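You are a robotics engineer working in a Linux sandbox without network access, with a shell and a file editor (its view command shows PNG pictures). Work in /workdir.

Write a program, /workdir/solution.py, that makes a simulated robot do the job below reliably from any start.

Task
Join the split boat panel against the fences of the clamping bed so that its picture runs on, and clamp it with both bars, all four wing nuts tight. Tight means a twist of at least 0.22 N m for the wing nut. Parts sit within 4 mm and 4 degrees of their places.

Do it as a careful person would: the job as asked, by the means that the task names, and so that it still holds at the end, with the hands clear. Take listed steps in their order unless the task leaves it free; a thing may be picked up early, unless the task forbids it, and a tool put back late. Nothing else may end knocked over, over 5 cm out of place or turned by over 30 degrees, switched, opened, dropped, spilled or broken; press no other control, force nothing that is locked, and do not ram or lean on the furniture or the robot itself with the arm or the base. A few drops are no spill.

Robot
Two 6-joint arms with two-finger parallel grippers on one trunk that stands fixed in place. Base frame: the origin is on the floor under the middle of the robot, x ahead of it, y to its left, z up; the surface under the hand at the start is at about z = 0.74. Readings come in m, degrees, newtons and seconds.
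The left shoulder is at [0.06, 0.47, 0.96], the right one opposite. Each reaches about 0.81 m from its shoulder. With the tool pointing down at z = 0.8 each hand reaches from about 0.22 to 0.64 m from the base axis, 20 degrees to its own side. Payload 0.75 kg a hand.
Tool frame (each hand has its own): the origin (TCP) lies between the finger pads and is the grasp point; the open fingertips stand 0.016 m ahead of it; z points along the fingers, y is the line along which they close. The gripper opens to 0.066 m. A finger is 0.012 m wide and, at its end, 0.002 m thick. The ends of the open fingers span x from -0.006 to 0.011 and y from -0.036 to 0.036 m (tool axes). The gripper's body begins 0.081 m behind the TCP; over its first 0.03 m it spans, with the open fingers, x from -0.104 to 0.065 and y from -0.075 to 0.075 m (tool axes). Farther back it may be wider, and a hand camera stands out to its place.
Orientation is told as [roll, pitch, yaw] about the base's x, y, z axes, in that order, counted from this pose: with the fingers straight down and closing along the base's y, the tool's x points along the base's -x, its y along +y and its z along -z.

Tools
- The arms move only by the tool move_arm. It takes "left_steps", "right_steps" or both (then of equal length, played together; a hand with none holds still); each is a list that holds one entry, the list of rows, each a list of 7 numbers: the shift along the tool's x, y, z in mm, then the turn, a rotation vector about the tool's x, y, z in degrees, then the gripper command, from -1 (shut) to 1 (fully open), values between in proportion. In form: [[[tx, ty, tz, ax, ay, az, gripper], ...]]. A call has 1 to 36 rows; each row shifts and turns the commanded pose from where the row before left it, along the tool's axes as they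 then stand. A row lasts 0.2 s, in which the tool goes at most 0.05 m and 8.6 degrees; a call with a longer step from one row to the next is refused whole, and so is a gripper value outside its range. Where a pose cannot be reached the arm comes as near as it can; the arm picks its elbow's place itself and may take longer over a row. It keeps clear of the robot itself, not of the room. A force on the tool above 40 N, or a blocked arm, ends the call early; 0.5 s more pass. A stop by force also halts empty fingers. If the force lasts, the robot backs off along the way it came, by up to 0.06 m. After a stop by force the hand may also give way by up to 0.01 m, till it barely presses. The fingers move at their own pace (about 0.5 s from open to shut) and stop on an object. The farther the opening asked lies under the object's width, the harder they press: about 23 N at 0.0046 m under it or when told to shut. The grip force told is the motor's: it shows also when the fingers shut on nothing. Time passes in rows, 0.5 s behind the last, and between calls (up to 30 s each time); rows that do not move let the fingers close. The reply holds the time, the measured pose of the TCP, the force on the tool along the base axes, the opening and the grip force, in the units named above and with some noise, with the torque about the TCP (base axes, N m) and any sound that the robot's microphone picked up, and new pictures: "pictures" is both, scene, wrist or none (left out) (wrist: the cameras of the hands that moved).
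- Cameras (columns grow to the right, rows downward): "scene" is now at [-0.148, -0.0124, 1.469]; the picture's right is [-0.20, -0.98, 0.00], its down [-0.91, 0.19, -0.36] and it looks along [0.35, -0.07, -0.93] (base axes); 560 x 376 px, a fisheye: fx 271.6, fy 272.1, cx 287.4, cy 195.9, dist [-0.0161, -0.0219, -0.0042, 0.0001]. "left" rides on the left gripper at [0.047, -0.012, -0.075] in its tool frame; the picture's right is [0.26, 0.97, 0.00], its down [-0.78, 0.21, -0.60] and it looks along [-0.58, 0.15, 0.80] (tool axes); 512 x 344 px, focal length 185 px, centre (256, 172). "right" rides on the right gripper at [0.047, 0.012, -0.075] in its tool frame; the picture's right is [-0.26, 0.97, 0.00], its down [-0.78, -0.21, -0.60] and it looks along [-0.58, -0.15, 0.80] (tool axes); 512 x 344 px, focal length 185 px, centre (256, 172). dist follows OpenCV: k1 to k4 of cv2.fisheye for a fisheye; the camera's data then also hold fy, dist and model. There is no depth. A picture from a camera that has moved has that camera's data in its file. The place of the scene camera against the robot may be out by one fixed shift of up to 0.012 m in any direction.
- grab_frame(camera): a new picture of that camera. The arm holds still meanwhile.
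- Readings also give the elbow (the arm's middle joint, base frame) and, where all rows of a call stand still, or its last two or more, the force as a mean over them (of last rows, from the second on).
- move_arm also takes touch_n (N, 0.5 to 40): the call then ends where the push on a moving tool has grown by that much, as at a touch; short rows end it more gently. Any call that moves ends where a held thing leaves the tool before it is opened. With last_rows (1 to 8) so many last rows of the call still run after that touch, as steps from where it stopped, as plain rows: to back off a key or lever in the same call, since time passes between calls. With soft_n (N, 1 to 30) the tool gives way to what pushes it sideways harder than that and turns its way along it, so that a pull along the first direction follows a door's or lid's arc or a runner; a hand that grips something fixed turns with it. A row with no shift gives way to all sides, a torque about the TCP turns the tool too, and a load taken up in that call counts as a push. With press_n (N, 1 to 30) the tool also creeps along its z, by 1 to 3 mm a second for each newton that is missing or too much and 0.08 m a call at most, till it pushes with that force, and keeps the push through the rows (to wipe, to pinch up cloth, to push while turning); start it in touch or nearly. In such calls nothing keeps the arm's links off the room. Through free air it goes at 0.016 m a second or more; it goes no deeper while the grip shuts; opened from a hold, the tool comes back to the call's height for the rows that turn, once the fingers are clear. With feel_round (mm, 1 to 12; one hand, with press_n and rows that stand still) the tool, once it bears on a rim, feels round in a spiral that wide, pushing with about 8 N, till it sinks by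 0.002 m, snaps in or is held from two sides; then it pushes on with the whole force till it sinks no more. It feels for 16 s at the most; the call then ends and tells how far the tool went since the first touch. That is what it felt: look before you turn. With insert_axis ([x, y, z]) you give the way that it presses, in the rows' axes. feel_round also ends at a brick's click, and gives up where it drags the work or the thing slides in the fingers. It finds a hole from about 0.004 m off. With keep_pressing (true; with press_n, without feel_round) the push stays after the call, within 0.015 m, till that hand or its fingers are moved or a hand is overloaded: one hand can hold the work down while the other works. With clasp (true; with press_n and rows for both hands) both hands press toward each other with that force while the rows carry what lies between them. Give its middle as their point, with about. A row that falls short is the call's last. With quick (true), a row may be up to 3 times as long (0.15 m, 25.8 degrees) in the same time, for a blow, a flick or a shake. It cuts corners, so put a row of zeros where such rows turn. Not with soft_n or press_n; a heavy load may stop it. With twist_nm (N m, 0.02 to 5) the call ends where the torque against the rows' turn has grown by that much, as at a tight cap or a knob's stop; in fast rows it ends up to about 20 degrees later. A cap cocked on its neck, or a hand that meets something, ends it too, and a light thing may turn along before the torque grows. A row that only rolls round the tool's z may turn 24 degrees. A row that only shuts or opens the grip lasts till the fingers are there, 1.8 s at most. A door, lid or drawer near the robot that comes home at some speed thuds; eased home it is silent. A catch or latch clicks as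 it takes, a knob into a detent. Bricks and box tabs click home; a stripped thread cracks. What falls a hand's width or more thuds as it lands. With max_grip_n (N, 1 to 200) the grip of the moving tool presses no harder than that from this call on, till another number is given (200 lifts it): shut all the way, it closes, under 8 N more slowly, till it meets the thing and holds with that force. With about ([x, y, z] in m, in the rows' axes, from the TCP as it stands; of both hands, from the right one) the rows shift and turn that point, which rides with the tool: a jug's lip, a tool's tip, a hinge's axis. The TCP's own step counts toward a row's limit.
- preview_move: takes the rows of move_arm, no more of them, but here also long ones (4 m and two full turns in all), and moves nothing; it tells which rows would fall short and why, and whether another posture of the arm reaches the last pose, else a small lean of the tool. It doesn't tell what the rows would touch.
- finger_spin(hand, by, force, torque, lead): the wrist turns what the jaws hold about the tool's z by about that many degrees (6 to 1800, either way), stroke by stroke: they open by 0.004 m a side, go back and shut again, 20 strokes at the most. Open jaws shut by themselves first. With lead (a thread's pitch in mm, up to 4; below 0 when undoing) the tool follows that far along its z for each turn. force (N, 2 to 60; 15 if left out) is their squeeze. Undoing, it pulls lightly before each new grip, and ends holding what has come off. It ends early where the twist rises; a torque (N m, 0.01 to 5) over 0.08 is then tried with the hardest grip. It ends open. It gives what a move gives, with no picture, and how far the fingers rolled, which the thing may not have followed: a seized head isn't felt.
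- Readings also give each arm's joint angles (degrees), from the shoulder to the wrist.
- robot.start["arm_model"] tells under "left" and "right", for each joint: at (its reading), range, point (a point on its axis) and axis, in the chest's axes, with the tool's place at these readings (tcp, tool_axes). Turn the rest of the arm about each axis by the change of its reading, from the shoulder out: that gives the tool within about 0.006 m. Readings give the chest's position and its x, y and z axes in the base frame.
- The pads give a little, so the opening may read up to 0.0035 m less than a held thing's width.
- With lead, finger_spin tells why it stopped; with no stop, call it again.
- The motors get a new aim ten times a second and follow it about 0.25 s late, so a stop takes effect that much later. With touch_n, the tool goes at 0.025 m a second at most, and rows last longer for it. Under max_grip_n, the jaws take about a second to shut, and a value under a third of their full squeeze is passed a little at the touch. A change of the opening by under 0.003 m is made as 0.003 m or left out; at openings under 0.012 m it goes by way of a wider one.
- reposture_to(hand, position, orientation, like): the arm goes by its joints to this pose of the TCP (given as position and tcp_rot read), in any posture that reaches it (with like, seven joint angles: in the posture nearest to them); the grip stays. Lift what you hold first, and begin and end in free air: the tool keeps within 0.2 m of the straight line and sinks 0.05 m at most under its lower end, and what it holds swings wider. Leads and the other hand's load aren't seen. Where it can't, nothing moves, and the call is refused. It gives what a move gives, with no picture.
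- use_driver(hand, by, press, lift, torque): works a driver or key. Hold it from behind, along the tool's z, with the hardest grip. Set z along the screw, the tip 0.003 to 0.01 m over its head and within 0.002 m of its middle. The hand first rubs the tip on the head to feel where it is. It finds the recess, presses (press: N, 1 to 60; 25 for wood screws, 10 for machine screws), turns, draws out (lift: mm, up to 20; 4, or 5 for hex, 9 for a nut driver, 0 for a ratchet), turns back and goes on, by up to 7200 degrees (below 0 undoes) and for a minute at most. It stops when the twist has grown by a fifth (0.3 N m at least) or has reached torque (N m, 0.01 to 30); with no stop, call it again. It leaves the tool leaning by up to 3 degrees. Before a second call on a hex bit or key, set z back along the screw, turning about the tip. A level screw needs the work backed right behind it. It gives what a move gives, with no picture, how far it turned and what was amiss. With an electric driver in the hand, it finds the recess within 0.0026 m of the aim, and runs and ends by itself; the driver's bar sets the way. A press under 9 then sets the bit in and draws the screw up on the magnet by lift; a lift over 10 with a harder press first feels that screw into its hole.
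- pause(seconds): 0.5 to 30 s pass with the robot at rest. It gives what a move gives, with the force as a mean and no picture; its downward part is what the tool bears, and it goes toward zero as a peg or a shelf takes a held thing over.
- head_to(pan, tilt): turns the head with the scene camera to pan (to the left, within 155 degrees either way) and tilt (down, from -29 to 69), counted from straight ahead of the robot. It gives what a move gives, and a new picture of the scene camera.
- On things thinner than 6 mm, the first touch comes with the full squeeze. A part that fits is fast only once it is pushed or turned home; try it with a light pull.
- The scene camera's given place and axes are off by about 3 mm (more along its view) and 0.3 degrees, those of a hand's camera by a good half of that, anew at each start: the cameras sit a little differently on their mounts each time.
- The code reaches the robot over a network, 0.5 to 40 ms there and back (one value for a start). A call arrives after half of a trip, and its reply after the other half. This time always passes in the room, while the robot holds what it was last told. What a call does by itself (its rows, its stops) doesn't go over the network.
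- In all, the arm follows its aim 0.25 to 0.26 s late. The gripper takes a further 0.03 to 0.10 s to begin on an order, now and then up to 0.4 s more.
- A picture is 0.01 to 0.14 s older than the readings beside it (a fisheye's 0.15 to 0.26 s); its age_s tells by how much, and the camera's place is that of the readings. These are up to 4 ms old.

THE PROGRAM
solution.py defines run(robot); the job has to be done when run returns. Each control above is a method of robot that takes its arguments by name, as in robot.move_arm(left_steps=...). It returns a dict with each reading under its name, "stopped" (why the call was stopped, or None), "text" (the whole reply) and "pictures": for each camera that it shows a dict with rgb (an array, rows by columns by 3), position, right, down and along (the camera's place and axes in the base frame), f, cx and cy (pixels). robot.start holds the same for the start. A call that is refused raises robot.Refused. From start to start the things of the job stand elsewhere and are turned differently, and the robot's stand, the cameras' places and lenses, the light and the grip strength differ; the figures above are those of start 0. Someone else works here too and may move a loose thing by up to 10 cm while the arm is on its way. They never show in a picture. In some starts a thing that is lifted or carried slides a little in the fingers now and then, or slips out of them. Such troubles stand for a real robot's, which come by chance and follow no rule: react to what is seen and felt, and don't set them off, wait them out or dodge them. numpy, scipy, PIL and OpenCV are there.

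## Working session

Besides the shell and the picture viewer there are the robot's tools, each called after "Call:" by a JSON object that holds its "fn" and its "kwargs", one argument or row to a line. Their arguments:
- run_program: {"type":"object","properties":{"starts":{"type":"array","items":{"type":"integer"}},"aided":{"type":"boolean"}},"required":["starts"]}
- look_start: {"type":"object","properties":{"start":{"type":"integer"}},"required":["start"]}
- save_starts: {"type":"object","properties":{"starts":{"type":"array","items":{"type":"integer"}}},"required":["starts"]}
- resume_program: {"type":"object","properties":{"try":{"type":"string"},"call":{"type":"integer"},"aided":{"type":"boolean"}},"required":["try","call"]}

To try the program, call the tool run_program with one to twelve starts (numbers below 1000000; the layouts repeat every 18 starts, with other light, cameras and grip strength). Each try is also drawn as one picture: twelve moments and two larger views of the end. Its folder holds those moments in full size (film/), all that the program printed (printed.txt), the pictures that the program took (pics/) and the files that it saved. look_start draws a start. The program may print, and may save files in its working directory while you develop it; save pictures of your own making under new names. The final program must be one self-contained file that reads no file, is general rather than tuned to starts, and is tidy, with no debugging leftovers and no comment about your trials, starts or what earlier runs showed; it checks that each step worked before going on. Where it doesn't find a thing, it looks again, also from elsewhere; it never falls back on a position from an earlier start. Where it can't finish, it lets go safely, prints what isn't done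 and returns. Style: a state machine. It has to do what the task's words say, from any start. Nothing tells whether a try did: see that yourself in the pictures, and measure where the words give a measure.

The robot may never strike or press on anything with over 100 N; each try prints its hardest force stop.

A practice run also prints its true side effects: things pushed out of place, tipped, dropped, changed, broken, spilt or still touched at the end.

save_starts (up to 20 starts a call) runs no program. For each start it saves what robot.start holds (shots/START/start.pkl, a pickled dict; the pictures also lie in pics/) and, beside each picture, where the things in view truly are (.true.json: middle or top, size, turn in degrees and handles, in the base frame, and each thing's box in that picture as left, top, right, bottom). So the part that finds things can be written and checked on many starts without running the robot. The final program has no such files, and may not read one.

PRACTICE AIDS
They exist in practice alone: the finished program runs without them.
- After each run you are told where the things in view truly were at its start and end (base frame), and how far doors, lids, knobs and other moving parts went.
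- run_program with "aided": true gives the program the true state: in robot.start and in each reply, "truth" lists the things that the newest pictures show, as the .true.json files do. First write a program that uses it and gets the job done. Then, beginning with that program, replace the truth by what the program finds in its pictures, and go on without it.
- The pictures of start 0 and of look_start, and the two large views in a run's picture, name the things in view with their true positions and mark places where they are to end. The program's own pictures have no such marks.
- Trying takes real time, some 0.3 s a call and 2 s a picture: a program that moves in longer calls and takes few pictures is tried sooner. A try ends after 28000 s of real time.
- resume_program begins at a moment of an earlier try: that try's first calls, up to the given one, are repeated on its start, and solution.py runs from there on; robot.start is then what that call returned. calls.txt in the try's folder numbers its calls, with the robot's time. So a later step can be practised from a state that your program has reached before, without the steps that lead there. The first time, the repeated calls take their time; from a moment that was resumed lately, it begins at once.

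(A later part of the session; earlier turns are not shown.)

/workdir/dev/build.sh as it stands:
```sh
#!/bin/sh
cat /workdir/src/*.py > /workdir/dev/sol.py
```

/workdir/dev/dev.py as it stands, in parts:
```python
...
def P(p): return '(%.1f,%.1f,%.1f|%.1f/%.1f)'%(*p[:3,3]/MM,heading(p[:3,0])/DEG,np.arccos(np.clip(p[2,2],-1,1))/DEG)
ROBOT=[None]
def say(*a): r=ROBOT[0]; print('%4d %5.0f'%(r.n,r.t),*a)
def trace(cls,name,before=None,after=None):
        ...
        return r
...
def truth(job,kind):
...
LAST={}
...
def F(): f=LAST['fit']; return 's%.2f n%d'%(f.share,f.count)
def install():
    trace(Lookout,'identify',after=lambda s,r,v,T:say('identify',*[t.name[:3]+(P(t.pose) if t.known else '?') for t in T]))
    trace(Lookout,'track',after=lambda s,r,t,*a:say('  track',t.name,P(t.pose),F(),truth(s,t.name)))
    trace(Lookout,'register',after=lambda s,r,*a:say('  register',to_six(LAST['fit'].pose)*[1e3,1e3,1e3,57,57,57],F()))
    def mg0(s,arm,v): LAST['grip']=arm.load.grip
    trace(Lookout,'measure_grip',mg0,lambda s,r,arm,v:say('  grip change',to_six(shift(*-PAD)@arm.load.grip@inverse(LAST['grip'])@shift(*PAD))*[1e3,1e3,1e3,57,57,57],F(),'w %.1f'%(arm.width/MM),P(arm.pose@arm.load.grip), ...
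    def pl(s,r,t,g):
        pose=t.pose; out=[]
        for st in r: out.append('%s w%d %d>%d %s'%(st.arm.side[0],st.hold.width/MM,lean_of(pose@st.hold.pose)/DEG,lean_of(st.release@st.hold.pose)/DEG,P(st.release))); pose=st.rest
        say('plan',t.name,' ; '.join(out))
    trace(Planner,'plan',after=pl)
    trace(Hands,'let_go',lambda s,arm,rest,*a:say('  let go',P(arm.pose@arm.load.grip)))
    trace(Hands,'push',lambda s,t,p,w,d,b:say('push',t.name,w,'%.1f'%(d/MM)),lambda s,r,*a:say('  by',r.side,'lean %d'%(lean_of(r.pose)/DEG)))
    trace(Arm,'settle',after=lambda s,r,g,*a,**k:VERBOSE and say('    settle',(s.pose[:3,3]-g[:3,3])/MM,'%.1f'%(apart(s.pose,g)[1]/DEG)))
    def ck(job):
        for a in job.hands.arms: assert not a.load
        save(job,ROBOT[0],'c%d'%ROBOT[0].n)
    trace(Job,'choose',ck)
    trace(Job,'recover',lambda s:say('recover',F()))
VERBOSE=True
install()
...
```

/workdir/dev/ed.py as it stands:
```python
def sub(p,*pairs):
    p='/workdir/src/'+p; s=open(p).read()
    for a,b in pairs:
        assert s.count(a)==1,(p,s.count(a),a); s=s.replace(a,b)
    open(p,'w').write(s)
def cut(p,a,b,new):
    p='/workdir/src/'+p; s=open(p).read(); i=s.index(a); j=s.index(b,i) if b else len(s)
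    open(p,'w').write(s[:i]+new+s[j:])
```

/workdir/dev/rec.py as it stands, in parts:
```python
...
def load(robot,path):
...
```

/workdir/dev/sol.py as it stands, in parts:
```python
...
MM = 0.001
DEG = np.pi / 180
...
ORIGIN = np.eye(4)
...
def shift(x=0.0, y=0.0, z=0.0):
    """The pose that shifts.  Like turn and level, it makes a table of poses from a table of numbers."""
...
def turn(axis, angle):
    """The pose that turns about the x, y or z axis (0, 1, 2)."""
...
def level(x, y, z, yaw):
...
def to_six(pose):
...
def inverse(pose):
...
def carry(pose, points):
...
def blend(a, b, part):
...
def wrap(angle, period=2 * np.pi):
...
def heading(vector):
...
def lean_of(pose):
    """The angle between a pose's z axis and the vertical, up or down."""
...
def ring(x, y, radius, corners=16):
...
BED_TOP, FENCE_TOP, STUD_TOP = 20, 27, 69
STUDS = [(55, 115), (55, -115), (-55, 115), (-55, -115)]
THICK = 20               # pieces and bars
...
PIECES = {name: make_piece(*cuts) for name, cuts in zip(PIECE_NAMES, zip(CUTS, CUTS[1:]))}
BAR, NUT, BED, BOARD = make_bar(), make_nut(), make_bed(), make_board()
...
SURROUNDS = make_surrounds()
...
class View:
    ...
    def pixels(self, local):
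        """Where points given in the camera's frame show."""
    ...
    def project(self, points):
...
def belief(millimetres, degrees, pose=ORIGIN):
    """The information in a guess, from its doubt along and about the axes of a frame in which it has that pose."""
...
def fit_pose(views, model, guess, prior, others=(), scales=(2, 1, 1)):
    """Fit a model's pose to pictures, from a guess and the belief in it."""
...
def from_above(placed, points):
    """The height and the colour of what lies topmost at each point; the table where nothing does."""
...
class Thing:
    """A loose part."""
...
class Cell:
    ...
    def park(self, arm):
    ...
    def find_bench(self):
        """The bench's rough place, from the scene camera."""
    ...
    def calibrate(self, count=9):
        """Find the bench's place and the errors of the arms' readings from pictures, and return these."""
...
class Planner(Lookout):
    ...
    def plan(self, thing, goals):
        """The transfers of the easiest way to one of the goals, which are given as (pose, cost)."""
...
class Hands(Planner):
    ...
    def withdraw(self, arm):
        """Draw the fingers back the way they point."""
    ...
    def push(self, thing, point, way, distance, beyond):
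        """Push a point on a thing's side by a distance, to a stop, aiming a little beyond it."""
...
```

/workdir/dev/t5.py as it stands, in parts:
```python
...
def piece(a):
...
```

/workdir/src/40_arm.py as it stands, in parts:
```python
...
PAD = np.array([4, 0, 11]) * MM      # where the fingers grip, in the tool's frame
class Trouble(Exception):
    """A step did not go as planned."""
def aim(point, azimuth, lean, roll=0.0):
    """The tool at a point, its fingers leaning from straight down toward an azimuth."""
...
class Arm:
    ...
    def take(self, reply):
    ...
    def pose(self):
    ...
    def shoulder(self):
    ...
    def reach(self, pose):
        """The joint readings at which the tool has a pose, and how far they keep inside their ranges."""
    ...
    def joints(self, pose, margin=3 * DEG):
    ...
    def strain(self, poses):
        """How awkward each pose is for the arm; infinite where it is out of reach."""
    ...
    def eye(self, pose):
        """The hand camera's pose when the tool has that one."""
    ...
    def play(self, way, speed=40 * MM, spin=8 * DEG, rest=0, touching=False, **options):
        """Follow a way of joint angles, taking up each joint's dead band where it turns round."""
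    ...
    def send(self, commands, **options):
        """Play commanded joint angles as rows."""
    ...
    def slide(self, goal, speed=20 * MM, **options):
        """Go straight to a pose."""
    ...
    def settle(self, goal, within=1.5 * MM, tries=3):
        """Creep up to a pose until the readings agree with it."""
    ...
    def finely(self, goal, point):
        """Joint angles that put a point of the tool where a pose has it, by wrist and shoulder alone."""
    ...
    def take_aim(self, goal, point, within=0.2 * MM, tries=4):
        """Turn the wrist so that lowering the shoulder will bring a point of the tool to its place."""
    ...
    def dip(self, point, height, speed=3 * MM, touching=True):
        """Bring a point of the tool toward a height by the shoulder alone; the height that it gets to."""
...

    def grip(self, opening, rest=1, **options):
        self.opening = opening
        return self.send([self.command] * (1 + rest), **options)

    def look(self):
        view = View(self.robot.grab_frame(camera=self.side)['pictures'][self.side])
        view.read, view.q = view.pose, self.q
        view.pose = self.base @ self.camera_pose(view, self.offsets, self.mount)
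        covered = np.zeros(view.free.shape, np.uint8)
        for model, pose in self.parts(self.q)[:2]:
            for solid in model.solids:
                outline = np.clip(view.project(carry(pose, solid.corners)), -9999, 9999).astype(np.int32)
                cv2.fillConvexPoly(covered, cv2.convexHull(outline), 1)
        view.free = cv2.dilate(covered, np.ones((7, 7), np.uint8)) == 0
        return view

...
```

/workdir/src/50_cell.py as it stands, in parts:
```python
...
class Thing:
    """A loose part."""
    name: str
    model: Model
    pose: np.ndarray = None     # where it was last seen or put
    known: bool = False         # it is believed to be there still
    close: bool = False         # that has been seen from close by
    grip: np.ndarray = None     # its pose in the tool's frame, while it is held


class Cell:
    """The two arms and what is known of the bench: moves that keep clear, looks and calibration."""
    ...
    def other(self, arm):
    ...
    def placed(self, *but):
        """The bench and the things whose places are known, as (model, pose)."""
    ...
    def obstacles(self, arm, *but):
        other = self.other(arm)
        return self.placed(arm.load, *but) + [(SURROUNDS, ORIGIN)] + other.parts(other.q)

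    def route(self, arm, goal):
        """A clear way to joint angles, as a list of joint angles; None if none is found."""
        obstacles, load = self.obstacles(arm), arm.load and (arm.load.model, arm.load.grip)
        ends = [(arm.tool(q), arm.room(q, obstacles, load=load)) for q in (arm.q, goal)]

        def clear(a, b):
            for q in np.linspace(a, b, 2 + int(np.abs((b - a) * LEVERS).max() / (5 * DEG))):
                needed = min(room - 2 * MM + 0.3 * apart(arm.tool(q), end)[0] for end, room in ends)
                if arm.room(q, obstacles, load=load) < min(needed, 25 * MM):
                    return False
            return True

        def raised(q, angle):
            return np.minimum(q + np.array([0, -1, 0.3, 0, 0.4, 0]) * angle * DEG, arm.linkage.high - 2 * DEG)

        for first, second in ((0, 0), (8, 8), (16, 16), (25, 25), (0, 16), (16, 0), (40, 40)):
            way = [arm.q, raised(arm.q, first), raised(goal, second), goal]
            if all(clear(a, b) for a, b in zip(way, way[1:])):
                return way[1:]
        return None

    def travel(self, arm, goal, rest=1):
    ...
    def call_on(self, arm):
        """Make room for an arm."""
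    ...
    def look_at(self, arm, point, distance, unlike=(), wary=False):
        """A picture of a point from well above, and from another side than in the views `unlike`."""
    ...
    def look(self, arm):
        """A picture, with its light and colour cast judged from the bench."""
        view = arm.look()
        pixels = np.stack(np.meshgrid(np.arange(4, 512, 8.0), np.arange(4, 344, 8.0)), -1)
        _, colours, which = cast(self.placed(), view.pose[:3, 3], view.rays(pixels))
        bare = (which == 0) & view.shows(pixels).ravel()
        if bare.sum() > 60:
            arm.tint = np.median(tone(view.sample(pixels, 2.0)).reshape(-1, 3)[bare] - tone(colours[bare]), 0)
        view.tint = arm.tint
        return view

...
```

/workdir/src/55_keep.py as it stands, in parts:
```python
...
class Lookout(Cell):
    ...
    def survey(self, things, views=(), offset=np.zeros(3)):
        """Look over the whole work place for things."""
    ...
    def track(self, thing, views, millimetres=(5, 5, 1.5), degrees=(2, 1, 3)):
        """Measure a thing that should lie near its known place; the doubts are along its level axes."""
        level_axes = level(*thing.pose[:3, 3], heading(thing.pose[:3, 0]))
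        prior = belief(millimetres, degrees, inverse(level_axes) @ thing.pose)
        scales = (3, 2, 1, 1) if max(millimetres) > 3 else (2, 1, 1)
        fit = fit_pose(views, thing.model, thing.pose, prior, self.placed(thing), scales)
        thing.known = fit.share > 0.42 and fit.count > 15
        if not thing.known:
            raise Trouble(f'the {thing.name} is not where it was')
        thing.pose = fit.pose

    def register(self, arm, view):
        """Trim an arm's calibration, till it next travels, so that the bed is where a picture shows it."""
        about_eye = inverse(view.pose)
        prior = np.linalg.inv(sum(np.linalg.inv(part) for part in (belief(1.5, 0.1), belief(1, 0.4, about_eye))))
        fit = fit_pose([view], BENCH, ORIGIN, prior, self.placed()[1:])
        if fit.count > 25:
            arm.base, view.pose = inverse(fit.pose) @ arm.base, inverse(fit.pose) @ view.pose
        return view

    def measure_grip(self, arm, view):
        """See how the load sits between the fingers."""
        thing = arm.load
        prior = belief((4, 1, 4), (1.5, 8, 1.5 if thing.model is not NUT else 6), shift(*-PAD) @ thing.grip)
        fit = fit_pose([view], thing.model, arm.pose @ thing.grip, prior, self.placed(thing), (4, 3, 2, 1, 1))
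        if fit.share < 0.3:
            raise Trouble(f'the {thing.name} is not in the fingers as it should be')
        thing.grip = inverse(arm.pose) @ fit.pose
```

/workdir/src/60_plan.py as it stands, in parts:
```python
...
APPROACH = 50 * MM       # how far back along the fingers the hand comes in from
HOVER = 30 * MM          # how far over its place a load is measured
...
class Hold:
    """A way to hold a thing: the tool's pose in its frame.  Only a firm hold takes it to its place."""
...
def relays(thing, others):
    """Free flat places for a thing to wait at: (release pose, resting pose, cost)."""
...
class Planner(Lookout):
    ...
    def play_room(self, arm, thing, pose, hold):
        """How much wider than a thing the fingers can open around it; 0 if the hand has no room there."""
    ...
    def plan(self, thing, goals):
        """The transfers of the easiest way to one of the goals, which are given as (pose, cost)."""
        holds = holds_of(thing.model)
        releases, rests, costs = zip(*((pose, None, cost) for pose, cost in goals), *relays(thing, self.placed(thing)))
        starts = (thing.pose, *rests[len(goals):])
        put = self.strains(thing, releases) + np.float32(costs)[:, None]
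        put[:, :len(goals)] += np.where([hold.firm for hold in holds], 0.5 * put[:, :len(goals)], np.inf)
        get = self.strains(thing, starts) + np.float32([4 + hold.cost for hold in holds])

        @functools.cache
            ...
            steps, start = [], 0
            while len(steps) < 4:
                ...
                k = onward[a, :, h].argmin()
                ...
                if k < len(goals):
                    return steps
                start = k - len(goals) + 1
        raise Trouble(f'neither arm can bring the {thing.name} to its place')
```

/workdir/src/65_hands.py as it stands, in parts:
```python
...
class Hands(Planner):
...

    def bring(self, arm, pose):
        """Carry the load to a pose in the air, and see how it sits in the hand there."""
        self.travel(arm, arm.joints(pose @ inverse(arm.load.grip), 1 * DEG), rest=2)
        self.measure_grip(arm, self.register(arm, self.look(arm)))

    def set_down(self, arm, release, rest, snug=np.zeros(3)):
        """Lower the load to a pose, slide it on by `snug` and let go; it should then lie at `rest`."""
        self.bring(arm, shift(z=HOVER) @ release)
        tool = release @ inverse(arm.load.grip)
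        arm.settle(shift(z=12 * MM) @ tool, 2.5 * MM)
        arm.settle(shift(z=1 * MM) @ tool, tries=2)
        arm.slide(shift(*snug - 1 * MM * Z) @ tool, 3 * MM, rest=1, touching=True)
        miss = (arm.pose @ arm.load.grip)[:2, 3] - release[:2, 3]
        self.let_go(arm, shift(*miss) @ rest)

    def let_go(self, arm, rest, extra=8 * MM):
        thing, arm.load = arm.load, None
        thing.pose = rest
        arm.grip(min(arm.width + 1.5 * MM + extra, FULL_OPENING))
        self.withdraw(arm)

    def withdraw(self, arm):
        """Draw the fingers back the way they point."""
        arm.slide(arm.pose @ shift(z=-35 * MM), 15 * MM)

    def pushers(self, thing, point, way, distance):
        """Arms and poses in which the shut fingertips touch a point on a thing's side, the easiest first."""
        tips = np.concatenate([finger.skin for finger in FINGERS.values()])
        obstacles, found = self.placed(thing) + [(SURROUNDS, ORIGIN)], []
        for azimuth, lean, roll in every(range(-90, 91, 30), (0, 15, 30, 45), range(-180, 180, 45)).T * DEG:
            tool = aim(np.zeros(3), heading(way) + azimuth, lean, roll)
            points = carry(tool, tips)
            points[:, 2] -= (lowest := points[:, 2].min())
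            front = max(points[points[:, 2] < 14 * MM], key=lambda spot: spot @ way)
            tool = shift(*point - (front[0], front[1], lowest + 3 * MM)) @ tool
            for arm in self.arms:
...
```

View /workdir/v/a.png

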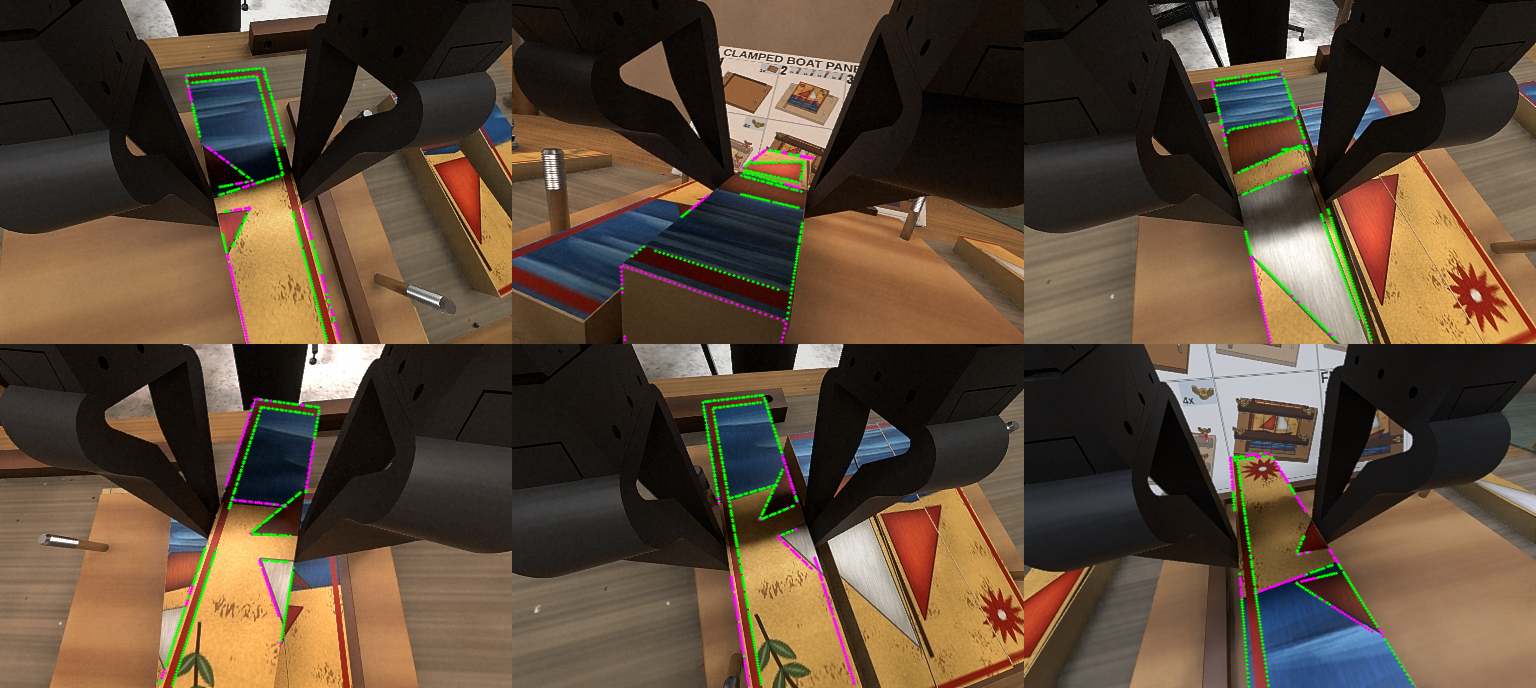

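```bash
cd /workdir/dev; python3 - <<'E'
from ed import *
# ---- arm
sub('40_arm.py',
("""    def grip(self, opening, rest=1, **options):""",
'''    def roll(self, angle, pace=23 * DEG, rest=0, **options):
        """Turn the hand about its fingers by the last joint alone; above 0 is clockwise from above."""
        parts = np.r_[np.linspace(0, 1, 2 + int(abs(angle) / pace)), np.ones(rest)]
        return self.send(list(self.command + np.outer(parts, np.eye(6)[5]) * self.linkage.sense * angle), **options)

    @property
    def twist(self):
        """The torque against a clockwise roll."""
        return -self.moment @ self.read[:3, 2]

    def grip(self, opening, rest=1, **options):'''),
("""    def look(self):
        view""",'''    def look(self, in_the_way):
        """A picture of the hand's camera, with the fingers and these other parts masked."""
        view'''),
("""        for model, pose in self.parts(self.q)[:2]:
            for solid in model.solids:
                outline = np.clip(view.project(carry(pose, solid.corners)), -9999, 9999).astype(np.int32)
                cv2.fillConvexPoly(covered, cv2.convexHull(outline), 1)
""","""        for model, pose in self.parts(self.q)[:2] + in_the_way:
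            for solid in model.solids:
                corners = carry(inverse(view.pose) @ pose, solid.corners)
                if corners[:, 2].min() > 5 * MM:
                    outline = np.clip(view.pixels(corners), -9999, 9999).astype(np.int32)
                    cv2.fillConvexPoly(covered, cv2.convexHull(outline), 1)
"""))
# ---- cell
sub('50_cell.py',
("""        ends = [(arm.tool(q), arm.room(q, obstacles, load=load)) for q in (arm.q, goal)]

""","""
        def rise(q):
            way, room = [q], arm.room(q, obstacles, load=load)
            while room < 15 * MM and len(way) < 7:
                higher = arm.joints(shift(z=10 * MM) @ arm.tool(way[-1]), 0.0)
                if higher is None or (more := arm.room(higher, obstacles, load=load)) < room - 1 * MM:
                    break
                way, room = [*way, higher], more
            return way, (arm.tool(way[-1]), room)

"""),
("""        for first, second in ((0, 0), (8, 8), (16, 16), (25, 25), (0, 16), (16, 0), (40, 40)):
            way = [arm.q, raised(arm.q, first), raised(goal, second), goal]
            if all(clear(a, b) for a, b in zip(way, way[1:])):
                return way[1:]
""","""        (up, down), ends = zip(rise(arm.q), rise(goal))
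        for first, second in ((0, 0), (8, 8), (16, 16), (25, 25), (0, 16), (16, 0), (40, 40)):
            way = [up[-1], raised(up[-1], first), raised(down[-1], second), down[-1]]
            if all(clear(a, b) for a, b in zip(way, way[1:])):
                return up[1:] + way[1:3] + down[::-1]
"""),
("        view = arm.look()\n","        other = self.other(arm)\n        view = arm.look(other.parts(other.q))\n"),
("""    grip: np.ndarray = None     # its pose in the tool's frame, while it is held
""","""    grip: np.ndarray = None     # its pose in the tool's frame, while it is held
    stud: np.ndarray = None     # the top of the stud on which a nut has caught
    twist: float = 0.0          # the torque to which a nut has been turned
"""))
# ---- keep
sub('55_keep.py',
("fit.share > 0.42 and fit.count > 15","fit.share > 0.34 and fit.count > 15"),
("""            arm.base, view.pose = inverse(fit.pose) @ arm.base, inverse(fit.pose) @ view.pose
""","""            arm.base, view.pose = inverse(fit.pose) @ arm.base, inverse(fit.pose) @ view.pose
            self.base = blend(self.base, shift(*(arm.base @ inverse(self.base))[:2, 3]) @ self.base, 0.3)
"""))
cut('55_keep.py',"    def measure_grip(",None,'''    def measure_grip(self, arm, helped=False):
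        """See how the load sits between the fingers; the other hand's camera may help."""
        thing = arm.load
        views = [self.register(each, self.look(each)) for each in [arm] + [self.other(arm)] * helped]
        doubts = (4, 1, 4), (1.5, 8, 6 if thing.model is NUT else 1.5)
        fits = []
        for angle, along in ((0, 0), (15, 0), (-15, 0), (0, 12), (0, -12), (30, 0), (-30, 0)):
            grip = shift(*PAD + along * MM * X) @ turn(1, angle * DEG) @ shift(*-PAD) @ thing.grip
            fits.append(fit_pose(views, thing.model, arm.pose @ grip, belief(*doubts, shift(*-PAD) @ grip),
                                 self.placed(thing), (4, 3, 2, 1, 1)))
            if fits[-1].share > 0.5:
                break
        best = max(fits, key=lambda fit: fit.share)
        if best.share < 0.3:
            raise Trouble(f'the {thing.name} is not in the fingers as it should be')
        thing.grip = inverse(arm.pose) @ best.pose


''')
# ---- hands
cut('65_hands.py',"    def bring(","    def let_go(",'''    def bring(self, arm, pose):
        """Carry the load to a pose in the air, and see how it sits in the hand there."""
        self.travel(arm, arm.joints(pose @ inverse(arm.load.grip), 1 * DEG), rest=2)
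        self.measure_grip(arm)

    def set_down(self, arm, release, rest, snug=None):
        """Land the load at a pose, slide it on by `snug` and let go; it should then lie at `rest`."""
        tool = release @ inverse(arm.load.grip)
        arm.settle(shift(z=12 * MM) @ tool, 2.5 * MM)
        arm.settle(shift(z=3 * MM) @ tool, tries=2)
        arm.slide(shift(z=-4 * MM) @ tool, 3 * MM, rest=1, touching=True)
        if snug is not None:
            arm.slide(shift(*snug + (arm.pose - tool)[2, 3] * Z) @ tool, 3 * MM, rest=1, touching=True)
        miss = (arm.pose @ arm.load.grip)[:2, 3] - release[:2, 3]
        self.let_go(arm, shift(*miss) @ rest)

    def put_aside(self, arm):
        """Set the load down at a free place, or else straight below, and open the fingers."""
        thing, others = arm.load, self.placed(arm.load)
        hold, places = Hold(inverse(thing.grip), arm.width + 1.5 * MM, 0, False), relays(thing, others)
        costs = arm.strain(np.array([release for release, *_ in places]) @ hold.pose) + [cost for *_, cost in places]
        for k in np.argsort(costs)[:min(40, np.isfinite(costs).sum())]:
            release, rest, _ = places[k]
            if self.play_room(arm, thing, release, hold):
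                self.travel(arm, arm.joints(shift(z=HOVER) @ release @ hold.pose))
                self.set_down(arm, release, rest)
                break
        else:
            points = carry(thing.pose, thing.model.skin)
            drop = shift(z=np.max(from_above(others, points)[0] - points[:, 2]))
            arm.slide(drop @ arm.pose, 8 * MM, touching=True)
            self.let_go(arm, drop @ thing.pose)
        thing.known = False

''')
sub('65_hands.py',
("""        thing.pose = rest
""","""        thing.pose, thing.close = rest, False
"""))
# ---- plan
sub('60_plan.py',
('''"""The transfers of the easiest way to one of the goals, which are given as (pose, cost)."""''',
 '''"""The cost and the transfers of the easiest way to one of the goals, which are given as (pose, cost)."""'''),
("                    return steps\n","                    return totals[:, 0].min(), steps\n"),
("""        raise Trouble(f'neither arm can bring the {thing.name} to its place')""","        return np.inf, []"))
E
cat > ../src/70_clamp.py <<'E'
# ------------------------------------------------------------------------------------ clamping

BAR_TOP = (BED_TOP + 2 * THICK) * MM
TAPS = np.r_[[(0, 0)], ring(0, 0, 1.3, 6)[[0, 3, 1, 4, 2, 5]], ring(0, 0, 2.4, 10)] * MM
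FINGERTIPS = np.array([0, 0, 15.5]) * MM
FORK_PLAY = 42 * DEG        # from the middle between a nut's wings to the touch of a wing
SNUG, TIGHT = 0.1, 0.36     # N m


class Clamper(Hands):
    """Puts the bars and the nuts on the studs, and turns the nuts."""

    def ask_help(self, arm, point):
        """Bring the other hand's camera to look at a point; whether it has a place for that."""
        try:
            self.look_at(self.other(arm), point, 0.18)
        except Trouble:
            return False
        return True

    def hover(self, arm, goal, helped):
        """Hold the load just over a pose and measure it there."""
        for height in (9 * MM, 5 * MM):
            arm.settle(shift(z=height) @ goal @ inverse(arm.load.grip), 2 * MM)
        self.measure_grip(arm, helped)

    def tap(self, arm, goal, point, depth):
        """Lower the load through a pose, aiming with one of its points; how far that sinks beneath."""
        spot, height = carry(arm.load.grip, point), carry(goal, point)[2]
        arm.take_aim(goal @ inverse(arm.load.grip), spot)
        return height - arm.dip(spot, height - depth)

    def lay_on_studs(self, arm, entry):
        """Lower the held bar over its studs from the pose `entry`, in which it meets them."""
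        bar = arm.load
        upright = entry @ turn(0, np.pi) if entry[2, 2] < 0 else entry
        underside = carry(inverse(entry) @ upright, -THICK / 2 * MM * Z)
        entry = shift(*(entry[0, 3], 0, STUD_TOP * MM) - carry(entry, underside)) @ entry
        seat = level(carry(entry, underside)[0], 0, BAR_TOP - THICK / 2 * MM, heading(entry[:3, 0]))
        seat = seat @ inverse(upright) @ shift(*upright[:3, 3] - entry[:3, 3]) @ entry
        self.bring(arm, shift(z=20 * MM) @ entry)
        helped = self.ask_help(arm, seat[:3, 3] + (0, np.sign(self.other(arm).shoulder[1]) * 0.1, 0.03))
        for miss in TAPS[:7]:
            self.hover(arm, entry, helped)
            aimed = shift(*miss) @ entry
            self.tap(arm, aimed, underside, 7 * MM)
            for angle in (1.5, -3, 1.5):
                arm.roll(angle * DEG, 1 * DEG)
            arm.slide(blend(aimed, seat, 0.5) @ inverse(bar.grip), 3 * MM, rest=1, touching=True)
            if carry(arm.pose @ bar.grip, underside)[2] < (STUD_TOP - 10) * MM:
                arm.slide(shift(z=-2 * MM) @ seat @ inverse(bar.grip), 4 * MM, rest=1, touching=True)
                return self.let_go(arm, seat)
            arm.slide(shift(z=12 * MM) @ entry @ inverse(bar.grip), 5 * MM, touching=True)
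        raise Trouble('the bar does not go over its studs')

    def start_nut(self, arm, entry):
        """Set the held nut on a stud's top at the pose `entry` and turn it till the thread catches."""
        nut, stud = arm.load, entry[:3, 3]
        self.bring(arm, shift(z=20 * MM) @ entry)
        self.hover(arm, entry, False)
        for miss in TAPS:
            self.tap(arm, shift(*miss) @ entry, np.zeros(3), 5 * MM)
            seated = arm.pose @ nut.grip
            way = [arm.joints(shift(z=-2 * MM) @ seated @ turn(2, -angle * DEG) @ inverse(nut.grip), 0.0)
                   for angle in range(10, 61, 10)]
            arm.play([q for q in way if q is not None], 8 * MM, rest=1, touching=True)
            low = (arm.pose @ nut.grip)[2, 3]
            if arm.dip(nut.grip[:3, 3], low + 7 * MM) < low + 2.5 * MM:
                arm.dip(nut.grip[:3, 3], low)
                nut.stud = stud
                return self.let_go(arm, level(*stud - 2 * MM * Z, heading((arm.pose @ nut.grip)[:3, 0])))
            self.hover(arm, entry, False)
        raise Trouble('the wing nut does not catch on its stud')

    def fork_places(self, nut):
        """Arms and poses, the most upright first, in which the fingers can turn a nut like a fork."""
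        obstacles = self.placed(nut) + [(SURROUNDS, ORIGIN)]
        found = []
        for arm, lean, azimuth in itertools.product(self.arms, np.arange(0, 46, 3) * DEG, (0, -25, 25)):
            tips = np.r_[nut.stud[:2], BAR_TOP + 4.5 * MM + 16 * MM * np.sin(lean)]
            tool = aim(tips, heading(tips - arm.shoulder) + azimuth * DEG, lean) @ shift(*-FINGERTIPS)
            q, spare = arm.reach(tool)
            q[5] = 0
            if spare > 2 * DEG and arm.joints(tool @ shift(z=-APPROACH), 2 * DEG) is not None:
                found.append((arm.strain(arm.tool(q)) + 12 * lean ** 2 + 0.002 * abs(azimuth), arm, q))
        for _, arm, q in sorted(found, key=lambda option: option[0]):
            if all(arm.room(np.r_[q[:5], roll], obstacles, 30 * MM) > 0 for roll in np.linspace(-2.9, 2.9, 12)):
                yield arm, arm.tool(q)

    def find_wings(self, arm, nut):
        """See that a nut is on its stud, and how its wings stand."""
        view = self.register(arm, self.look(arm))
        fits = [fit_pose([view], NUT, level(*nut.stud - drop * MM * Z, yaw * DEG), belief((0.7, 0.7, 2), (2, 2, 15)),
                         self.placed(nut), (3, 2, 1, 1)) for yaw in range(0, 180, 30) for drop in (3, 8)]
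        best = max(fits, key=lambda fit: fit.share)
        if best.share < 0.35:
            nut.known, nut.stud, nut.twist = False, None, 0.0
            raise Trouble('a wing nut is no longer on its stud')
        nut.pose = best.pose

    def set_fork(self, nut):
        """Put the open fingers of a hand between a nut's wings, with room to turn clockwise."""
        arm, place = next(self.fork_places(nut), (None, None))
        if arm is None:
            raise Trouble('neither arm can turn a wing nut')

        def between_wings():
            across = place[:3, :3].T @ np.cross(nut.pose[:3, 0], place[:3, 2])
            return place @ turn(2, wrap(heading(across) - np.pi / 2 + 145 * DEG, np.pi) - 145 * DEG + np.pi / 2) \
                @ turn(2, -np.pi / 2)

        self.call_on(arm).opening = fork_opening(place)
        self.travel(arm, arm.joints(place @ shift(z=-APPROACH), 0.0), rest=2)
        self.find_wings(arm, nut)
        tool = between_wings()
        self.travel(arm, arm.joints(tool @ shift(z=-APPROACH), 0.0))
        arm.settle(tool @ shift(z=-30 * MM), 2 * MM)
        arm.settle(tool, 1.5 * MM)
        return arm
E
```

```text
(no output)
```

```bash
cd /workdir/dev; cat > ../src/70_clamp.py <<'E'
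# ------------------------------------------------------------------------------------ clamping

BAR_TOP = (BED_TOP + 2 * THICK) * MM
UNDERSIDE = -THICK / 2 * MM * Z
TAPS = np.r_[[(0, 0)], ring(0, 0, 1.3, 6)[[0, 3, 1, 4, 2, 5]], ring(0, 0, 2.4, 10)] * MM
FINGERTIPS = np.array([0, 0, 15.5]) * MM
FORK_PLAY = 42 * DEG        # from the middle between a nut's wings to the touch of a wing
STROKE_END = np.pi / 2 + FORK_PLAY / 2
SNUG, TIGHT = 0.1, 0.36     # N m


def fork_opening(tool):
    return (27 + 8 * np.sin(lean_of(tool))) * MM


class Clamper(Hands):
    """Puts the bars and the nuts on the studs, and turns the nuts."""

    def ask_help(self, arm, point):
        """Bring the other hand's camera to look at a point; whether it has a place for that."""
        try:
            self.look_at(self.other(arm), point, 0.18)
        except Trouble:
            return False
        return True

    def hover(self, arm, goal, helped):
        """Hold the load just over a pose and measure it there."""
        arm.settle(shift(z=6 * MM) @ goal @ inverse(arm.load.grip), 2 * MM)
        self.measure_grip(arm, helped)

    def tap(self, arm, goal, point, depth):
        """Lower the load through a pose, aiming with one of its points; how far that sinks beneath."""
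        spot, height = carry(arm.load.grip, point), carry(goal, point)[2]
        arm.take_aim(goal @ inverse(arm.load.grip), spot)
        return height - arm.dip(spot, height - depth)

    def guide(self, arm, poses, speed=4 * MM):
        """Lead the load, which touches something, through those of these poses that are in reach."""
        way = [q for pose in poses if (q := arm.joints(pose @ inverse(arm.load.grip), 0.0)) is not None]
        if way and arm.play(way, speed, rest=1, touching=True)['stopped']:
            raise Trouble(f'the {arm.load.name} is stuck')

    def lay_on_studs(self, arm, entry):
        """Lower the held bar over its studs from the pose `entry`, in which it meets them."""
        bar = arm.load
        seat = level(carry(entry, UNDERSIDE)[0], 0, BAR_TOP - THICK / 2 * MM, heading(entry[:3, 0]))
        self.bring(arm, shift(z=20 * MM) @ entry)
        helped = self.ask_help(arm, seat[:3, 3] + (0, np.sign(self.other(arm).shoulder[1]) * 0.1, 0.03))
        for miss in TAPS[:7]:
            self.hover(arm, entry, helped)
            aimed = shift(*miss) @ entry
            self.tap(arm, aimed, UNDERSIDE, 7 * MM)
            for angle in (1.5, -3, 1.5):
                arm.roll(angle * DEG, 1 * DEG)
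            self.guide(arm, [blend(aimed, seat, part) for part in (0.35, 0.55)])
            if carry(arm.pose @ bar.grip, UNDERSIDE)[2] < (STUD_TOP - 11) * MM:
                self.guide(arm, [blend(aimed, seat, 0.8), shift(z=-2 * MM) @ seat])
                return self.let_go(arm, seat)
            self.guide(arm, [shift(z=12 * MM) @ entry])
        raise Trouble('the bar does not go over its studs')

    def start_nut(self, arm, entry):
        """Set the held nut on a stud's top at the pose `entry` and turn it till the thread catches."""
        nut, stud = arm.load, entry[:3, 3]
        self.bring(arm, shift(z=20 * MM) @ entry)
        for miss in TAPS:
            self.hover(arm, entry, False)
            self.tap(arm, shift(*miss) @ entry, np.zeros(3), 6 * MM)
            seated = shift(z=-2 * MM) @ arm.pose @ nut.grip
            self.guide(arm, seated @ turn(2, -np.arange(10, 61, 10) * DEG), 8 * MM)
            low = (arm.pose @ nut.grip)[2, 3]
            if arm.dip(nut.grip[:3, 3], low + 7 * MM) < low + 2.5 * MM:
                arm.dip(nut.grip[:3, 3], low)
                nut.stud = stud
                return self.let_go(arm, level(*stud - 2 * MM * Z, heading((arm.pose @ nut.grip)[:3, 0])))
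        raise Trouble('the wing nut does not catch on its stud')

    def fork_places(self, nut):
        """Arms and poses, the most upright first, in which the fingers can turn a nut like a fork."""
        obstacles, found = self.placed(nut) + [(SURROUNDS, ORIGIN)], []
        for arm, lean, azimuth in itertools.product(self.arms, np.arange(0, 46, 3) * DEG, (0, -25, 25)):
            tips = np.r_[nut.stud[:2], BAR_TOP + 4.5 * MM + 16 * MM * np.sin(lean)]
            tool = aim(tips, heading(tips - arm.shoulder) + azimuth * DEG, lean, azimuth * DEG) @ shift(*-FINGERTIPS)
            q = arm.joints(tool)
            if q is not None and arm.joints(tool @ shift(z=-APPROACH)) is not None:
                found.append((min(arm.strain(tool), 9) + 12 * lean ** 2 + 0.002 * abs(azimuth), arm, q[:5]))
        for _, arm, q in sorted(found, key=lambda option: option[0]):
            if all(arm.room(np.r_[q, roll], obstacles, 30 * MM) > 0 for roll in np.linspace(-2.4, 2.4, 11)):
                yield arm, arm.tool(np.r_[q, 0])

    def find_wings(self, arm, nut):
        """See that a nut is on its stud, and how its wings stand."""
        view = self.register(arm, self.look(arm))
        fits = [fit_pose([view], NUT, level(*nut.stud - drop * MM * Z, yaw * DEG), belief((0.7, 0.7, 2), (2, 2, 15)),
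                         self.placed(nut), (3, 2, 1, 1)) for yaw in range(0, 180, 30) for drop in (3, 8)]
        best = max(fits, key=lambda fit: fit.share)
        if best.share < 0.35:
            nut.known, nut.stud, nut.twist = False, None, 0.0
            raise Trouble('a wing nut is no longer on its stud')
        nut.pose = best.pose

    def set_fork(self, nut):
        """Put the open fingers of a hand between a nut's wings."""
        arm, place = next(self.fork_places(nut), (None, None))
        if arm is None:
            raise Trouble('neither arm can turn a wing nut')
        self.call_on(arm).opening = fork_opening(place)
        self.travel(arm, arm.joints(place @ shift(z=-APPROACH), 0.0), rest=2)
        self.find_wings(arm, nut)
        tool = place @ turn(2, wrap(heading(nut.pose[:3, 0] @ place[:3, :3]) + np.pi / 4, np.pi) - np.pi / 4)
        arm.slide(tool @ shift(z=-APPROACH + 10 * MM))
        arm.settle(tool @ shift(z=-32 * MM), 2 * MM)
        arm.settle(tool)
        return arm

    def regrip(self, arm):
        """Take the fingers back round the outside of a nut's wings, for the next stroke."""
        tool, lift = arm.pose, 16 * MM * np.sin(lean_of(arm.pose))
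        height = carry(tool, FINGERTIPS)[2]
        arm.roll(-FORK_PLAY / 2)
        if lift > 2 * MM:
            arm.dip(FINGERTIPS, height + lift, 6 * MM, touching=False)
        arm.grip(60 * MM, 0)
        arm.roll(-STROKE_END - arm.rolled)
        arm.grip(fork_opening(tool), 0)
        if lift > 2 * MM:
            arm.dip(FINGERTIPS, height, 6 * MM, touching=False)

    def turn_nut(self, nut, torque):
        """Turn a nut down stroke by stroke, till it takes that torque."""
        arm = self.set_fork(nut)
        for stroke in range(18):
            idle = arm.twist
            pace = 23 * DEG if stroke < 9 and not nut.twist else 8 * DEG
            if arm.roll(STROKE_END - arm.rolled, pace, twist_nm=SNUG)['stopped']:
                while arm.twist - idle < torque and arm.rolled < STROKE_END + 40 * DEG:
                    arm.roll(3 * DEG, rest=1)
                if arm.twist - idle >= torque:
                    nut.twist = arm.twist - idle
                    arm.roll(-FORK_PLAY)
                    nut.pose = level(*nut.stud[:2], BAR_TOP, heading(arm.pose[:3, 1]) + np.pi / 2)
                    return self.withdraw(arm)
            self.regrip(arm)
        raise Trouble('a wing nut does not come tight')


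E
cat > ../src/90_job.py <<'E'
# ------------------------------------------------------------------------------------- the job

MOST_TROUBLES = 20
BAR_SEATS = (55 * MM, -55 * MM)


def piece_error(piece):
    """A piece's shift from its place and its turn from there."""
    home = PIECES[piece.name][1]
    return piece.pose[:3, 3] - home[:3, 3], to_six(inverse(home) @ piece.pose)[3:]


def is_joined(piece):
    offset, turned = piece_error(piece)
    return np.linalg.norm(offset) < 2.2 * MM and np.linalg.norm(turned) < 1.5 * DEG


def is_in_lane(piece):
    """Whether a piece lies on the bed where pushing will bring it home."""
    offset, turned = piece_error(piece)
    return -30 * MM < offset[0] < 14 * MM and -40 * MM < offset[1] < 3 * MM and abs(offset[2]) < 5 * MM \
        and abs(turned[0]) < 3 * DEG and abs(turned[1]) < 4 * DEG and abs(turned[2]) < 10 * DEG


def is_on_studs(bar, x):
    return bar.known and np.linalg.norm(bar.pose[:2, 3] - (x, 0)) < 4 * MM and abs(bar.pose[0, 0]) < 0.03 \
        and bar.pose[2, 3] < (STUD_TOP + 5) * MM


class Job:
    """The state machine.  Each state is a method that does one step and returns the next state."""

    def __init__(self, robot):
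        self.pieces = [Thing(name, model) for name, (model, _) in PIECES.items()]
        self.bars = [Thing('clamping bar', BAR) for _ in BAR_SEATS]
        self.nuts = [Thing('wing nut', NUT) for _ in STUDS]
        self.hands = Clamper(robot, self.pieces + self.bars + self.nuts)
        self.thing, self.goals, self.pushes, self.troubles, self.ready = None, [], 0, 0, False

    def run(self, state=None):
        state = state or self.get_ready
        while state:
            try:
                state = state()
            except Trouble as trouble:
                print(f'Trouble: {trouble}.')
                self.troubles += 1
                state = self.recover if self.troubles <= MOST_TROUBLES else None

    def get_ready(self):
        self.hands.find_bench()
        self.hands.survey(self.hands.things, self.hands.calibrate())
        self.ready = True
        return self.choose

    def choose(self):
        """Pick the next step from what is known."""
        return self.next_for_pieces() or self.next_for_bars() or self.next_for_nuts() or self.finish

    def next_for_pieces(self):
        for self.thing in self.pieces:
            if not self.thing.known:
                return self.search
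            if not is_joined(self.thing):
                return self.push_piece if is_in_lane(self.thing) and self.pushes < 6 else self.lay_piece
            if not self.thing.close:
                return self.check_pieces
        return None

    def next_for_bars(self):
        loose = [bar for bar in self.bars if not any(is_on_studs(bar, x) for x in BAR_SEATS)]
        for x in BAR_SEATS:
            for self.thing in self.bars:
                if is_on_studs(self.thing, x):
                    break
            else:
                self.goals = [(level(x, 0, STUD_TOP * MM, yaw * DEG) @ turn(0, tilt * DEG) @ shift(*-UNDERSIDE),
                               (tilt / 5) ** 2) for yaw in (90, -90) for tilt in range(-24, 25, 3)]
                return self.pick(loose, self.lay_bar)
            if not self.thing.close:
                return self.check_bar
        return None

    def next_for_nuts(self):
        for self.thing in self.nuts:
            if self.thing.stud is not None and not self.thing.twist:
                return self.run_nut_down
        for x, y in np.array(STUDS) * MM:
            if not any(nut.stud is not None and np.allclose(nut.stud[:2], (x, y)) for nut in self.nuts):
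                self.goals = [(level(x, y, STUD_TOP * MM, yaw * DEG), 0) for yaw in range(0, 360, 15)]
                loose = [nut for nut in self.nuts if nut.stud is None]
                return self.pick([nut for nut in loose if nut.known and nut.pose[1, 3] * y > 0] or loose, self.put_nut)
        for self.thing in self.nuts:
            if self.thing.twist < TIGHT:
                return self.tighten_nut
        return None

    def pick(self, things, state):
        """Of like things, go on with the one that is easiest to bring to the goals."""
        self.thing = min(things, key=lambda thing: self.hands.plan(thing, self.goals)[0] if thing.known else 1e3)
        return self.search if not self.thing.known else state if self.thing.close else self.inspect

    def search(self):
        self.hands.search(self.thing)
        return self.choose

    def inspect(self):
        self.hands.inspect(self.thing, 0.15 if self.thing.model is NUT else 0.22)
        return self.choose

    def fetch(self):
        """Take the thing up.  Returns the transfer if it goes to a goal; a relay is finished here."""
        _, steps = self.hands.plan(self.thing, self.goals)
        if not steps:
            raise Trouble(f'neither arm can bring the {self.thing.name} to its place')
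        step = steps[0]
        self.hands.take(step.arm, self.thing, step.hold)
        if step.rest is None:
            return step
        self.hands.bring(step.arm, shift(z=HOVER) @ step.release)
        self.hands.set_down(step.arm, step.release, step.rest)
        return None

    def lay_piece(self):
        home = PIECES[self.thing.name][1]
        self.goals = [(shift(-6 * MM, -gap * MM) @ home, gap / 30) for gap in (14, 20, 27)]
        if step := self.fetch():
            self.hands.bring(step.arm, shift(z=HOVER) @ step.release)
            self.hands.set_down(step.arm, step.release, step.release, 8 * MM * X)
            self.pushes = 0
        return self.choose

    def push_piece(self):
        piece, (offset, turned) = self.thing, piece_error(self.thing)
        outline = piece.model.solids[0].rings[0] * (1, 1, 0)
        if offset[0] > 2 * MM and self.pushes:
            self.hands.push(piece, outline[2:].mean(0), -X, offset[0] + 3 * MM, 0)
        elif -offset[0] > max(2 * MM, 0.4 * -offset[1]) or (-offset[0] > -offset[1] and abs(turned[2]) < 1 * DEG):
            self.hands.push(piece, outline[:2].mean(0), X, -offset[0], (2 + self.pushes) * MM)
        else:
            self.hands.push(piece, outline[1:3].mean(0), Y, -offset[1], (2 + self.pushes) * MM)
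        self.pushes += 1
        return self.check_pieces

    def check_pieces(self):
        laid = [piece for piece in self.pieces if piece.known and is_in_lane(piece) or piece is self.thing]
        self.hands.check(laid, (4, 4, 2), (1, 1.5, 3))
        return self.choose

    def lay_bar(self):
        if step := self.fetch():
            self.hands.lay_on_studs(step.arm, step.release)
        return self.choose

    def check_bar(self):
        self.hands.check([self.thing], (2, 2, 6), (2, 3, 1))
        return self.choose

    def put_nut(self):
        if step := self.fetch():
            self.hands.start_nut(step.arm, step.release)
        return self.choose

    def run_nut_down(self):
        self.hands.turn_nut(self.thing, SNUG)
        return self.choose

    def tighten_nut(self):
        self.hands.turn_nut(self.thing, TIGHT)
        return self.choose

    def finish(self):
        for arm in self.hands.arms:
            self.hands.park(arm)

    def recover(self):
        hands = self.hands
        for arm in hands.arms:
            if arm.load and arm.width < 4 * MM:
                hands.placed()
                arm.load.known, arm.load = False, None
            if arm.load:
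                hands.put_aside(arm)
            elif arm.room(arm.q, hands.obstacles(arm)) < 12 * MM:
                hands.withdraw(arm)
        return self.choose if self.ready else self.get_ready


def run(robot):
    Job(robot).run()
E
python3 - <<'E'
from ed import *
sub('40_arm.py',("""    @property
    def twist(self):""","""    @property
    def rolled(self):
        return self.linkage.sense * self.q[5]

    @property
    def twist(self):"""))
sub('55_keep.py',("""    def register(self, arm, view):""",'''    def check(self, things, millimetres, degrees):
        """Look at things that have been put on the bed, and measure where they are."""
        point = np.mean([thing.pose[:3, 3] for thing in things], 0)
        arm = min(self.arms, key=lambda arm: np.linalg.norm(arm.pose[:3, 3] - point))
        view = self.register(arm, self.look_at(self.call_on(arm), point, 0.2))
        for thing in things:
            self.track(thing, [view], millimetres, degrees)
            thing.close = True

    def register(self, arm, view):'''))
s=open('dev.py').read()
s=s.replace("def mg0(s,arm,v):","def mg0(s,arm,*a):").replace("lambda s,r,arm,v:say('  grip change'","lambda s,r,arm,*a:say('  grip change'")
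s=s.replace("for st in r: out","for st in r[1]: out").replace("say('plan',t.name,' ; '.join(out))","say('plan',t.name,P(t.pose),'%.1f'%r[0],' ; '.join(out))")
s=s.replace("""    trace(Job,'recover',lambda s:say('recover',F()))
""","""    def rec(s):
        say('recover',F()); LAST['troubles']=LAST.get('troubles',0)+1
        if LAST['troubles']>CAP['troubles']: raise RuntimeError('dev cap')
    trace(Job,'recover',rec)
    def late(*a,**k):
        LAST.setdefault('t0',ROBOT[0].t)
        if ROBOT[0].t-LAST['t0']>CAP['time']: raise RuntimeError('dev time cap')
    trace(Cell,'look',late)
    trace(Arm,'take_aim',after=lambda s,r,g,p,*a:VERBOSE and say('    aimed',((s.finely(g,p)-s.q)[3:]*s.linkage.hand/MM)))
    trace(Arm,'dip',lambda s,p,h,*a,**k:LAST.update(z=carry(s.pose,p)),lambda s,r,p,h,*a,**k:VERBOSE and say('    dip from',LAST['z']/MM,'asked %.1f got'%(h/MM),carry(s.pose,p)/MM,'F',s.force,'w %.1f'%(s.width/MM)))
    trace(Clamper,'guide',after=lambda s,r,arm,poses,*a:say('    guide asked',P(poses[-1]),'got',P(arm.pose@arm.load.grip),'F',arm.force,'tw %.2f'%arm.twist))
    trace(Arm,'roll',after=lambda s,r,a,*b,**k:VERBOSE and say('    roll %.0f -> %.1f lead %.1f tw %.2f'%(a/DEG,s.rolled/DEG,(s.command-s.q)[5]*s.linkage.sense/DEG,s.twist),carry(s.pose,FINGERTIPS)/MM,'w %.1f'%(s.width/MM)))
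    trace(Clamper,'find_wings',after=lambda s,r,arm,n:say('  wings',P(n.pose),'lean %d'%(lean_of(arm.pose)/DEG),arm.side,truth(s,n.name)))
    trace(Clamper,'turn_nut',after=lambda s,r,n,t:say('TURNED',n.stud/MM,'%.2f'%n.twist))
CAP=dict(troubles=3,time=900)
""")
open('dev.py','w').write(s)
E
sh build.sh; python3 -c "import dev"; cat ../runs/018_start21/calls.txt | sed -n 125,135p
```

```text
125 232.7 s move_arm
126 233.4 s move_arm
127 234.3 s move_arm
128 236.9 s move_arm
129 236.9 s grab_frame
130 242.1 s move_arm
131 249.6 s move_arm
132 249.6 s grab_frame
133 251.0 s move_arm
134 252.1 s move_arm
135 253.5 s move_arm
```

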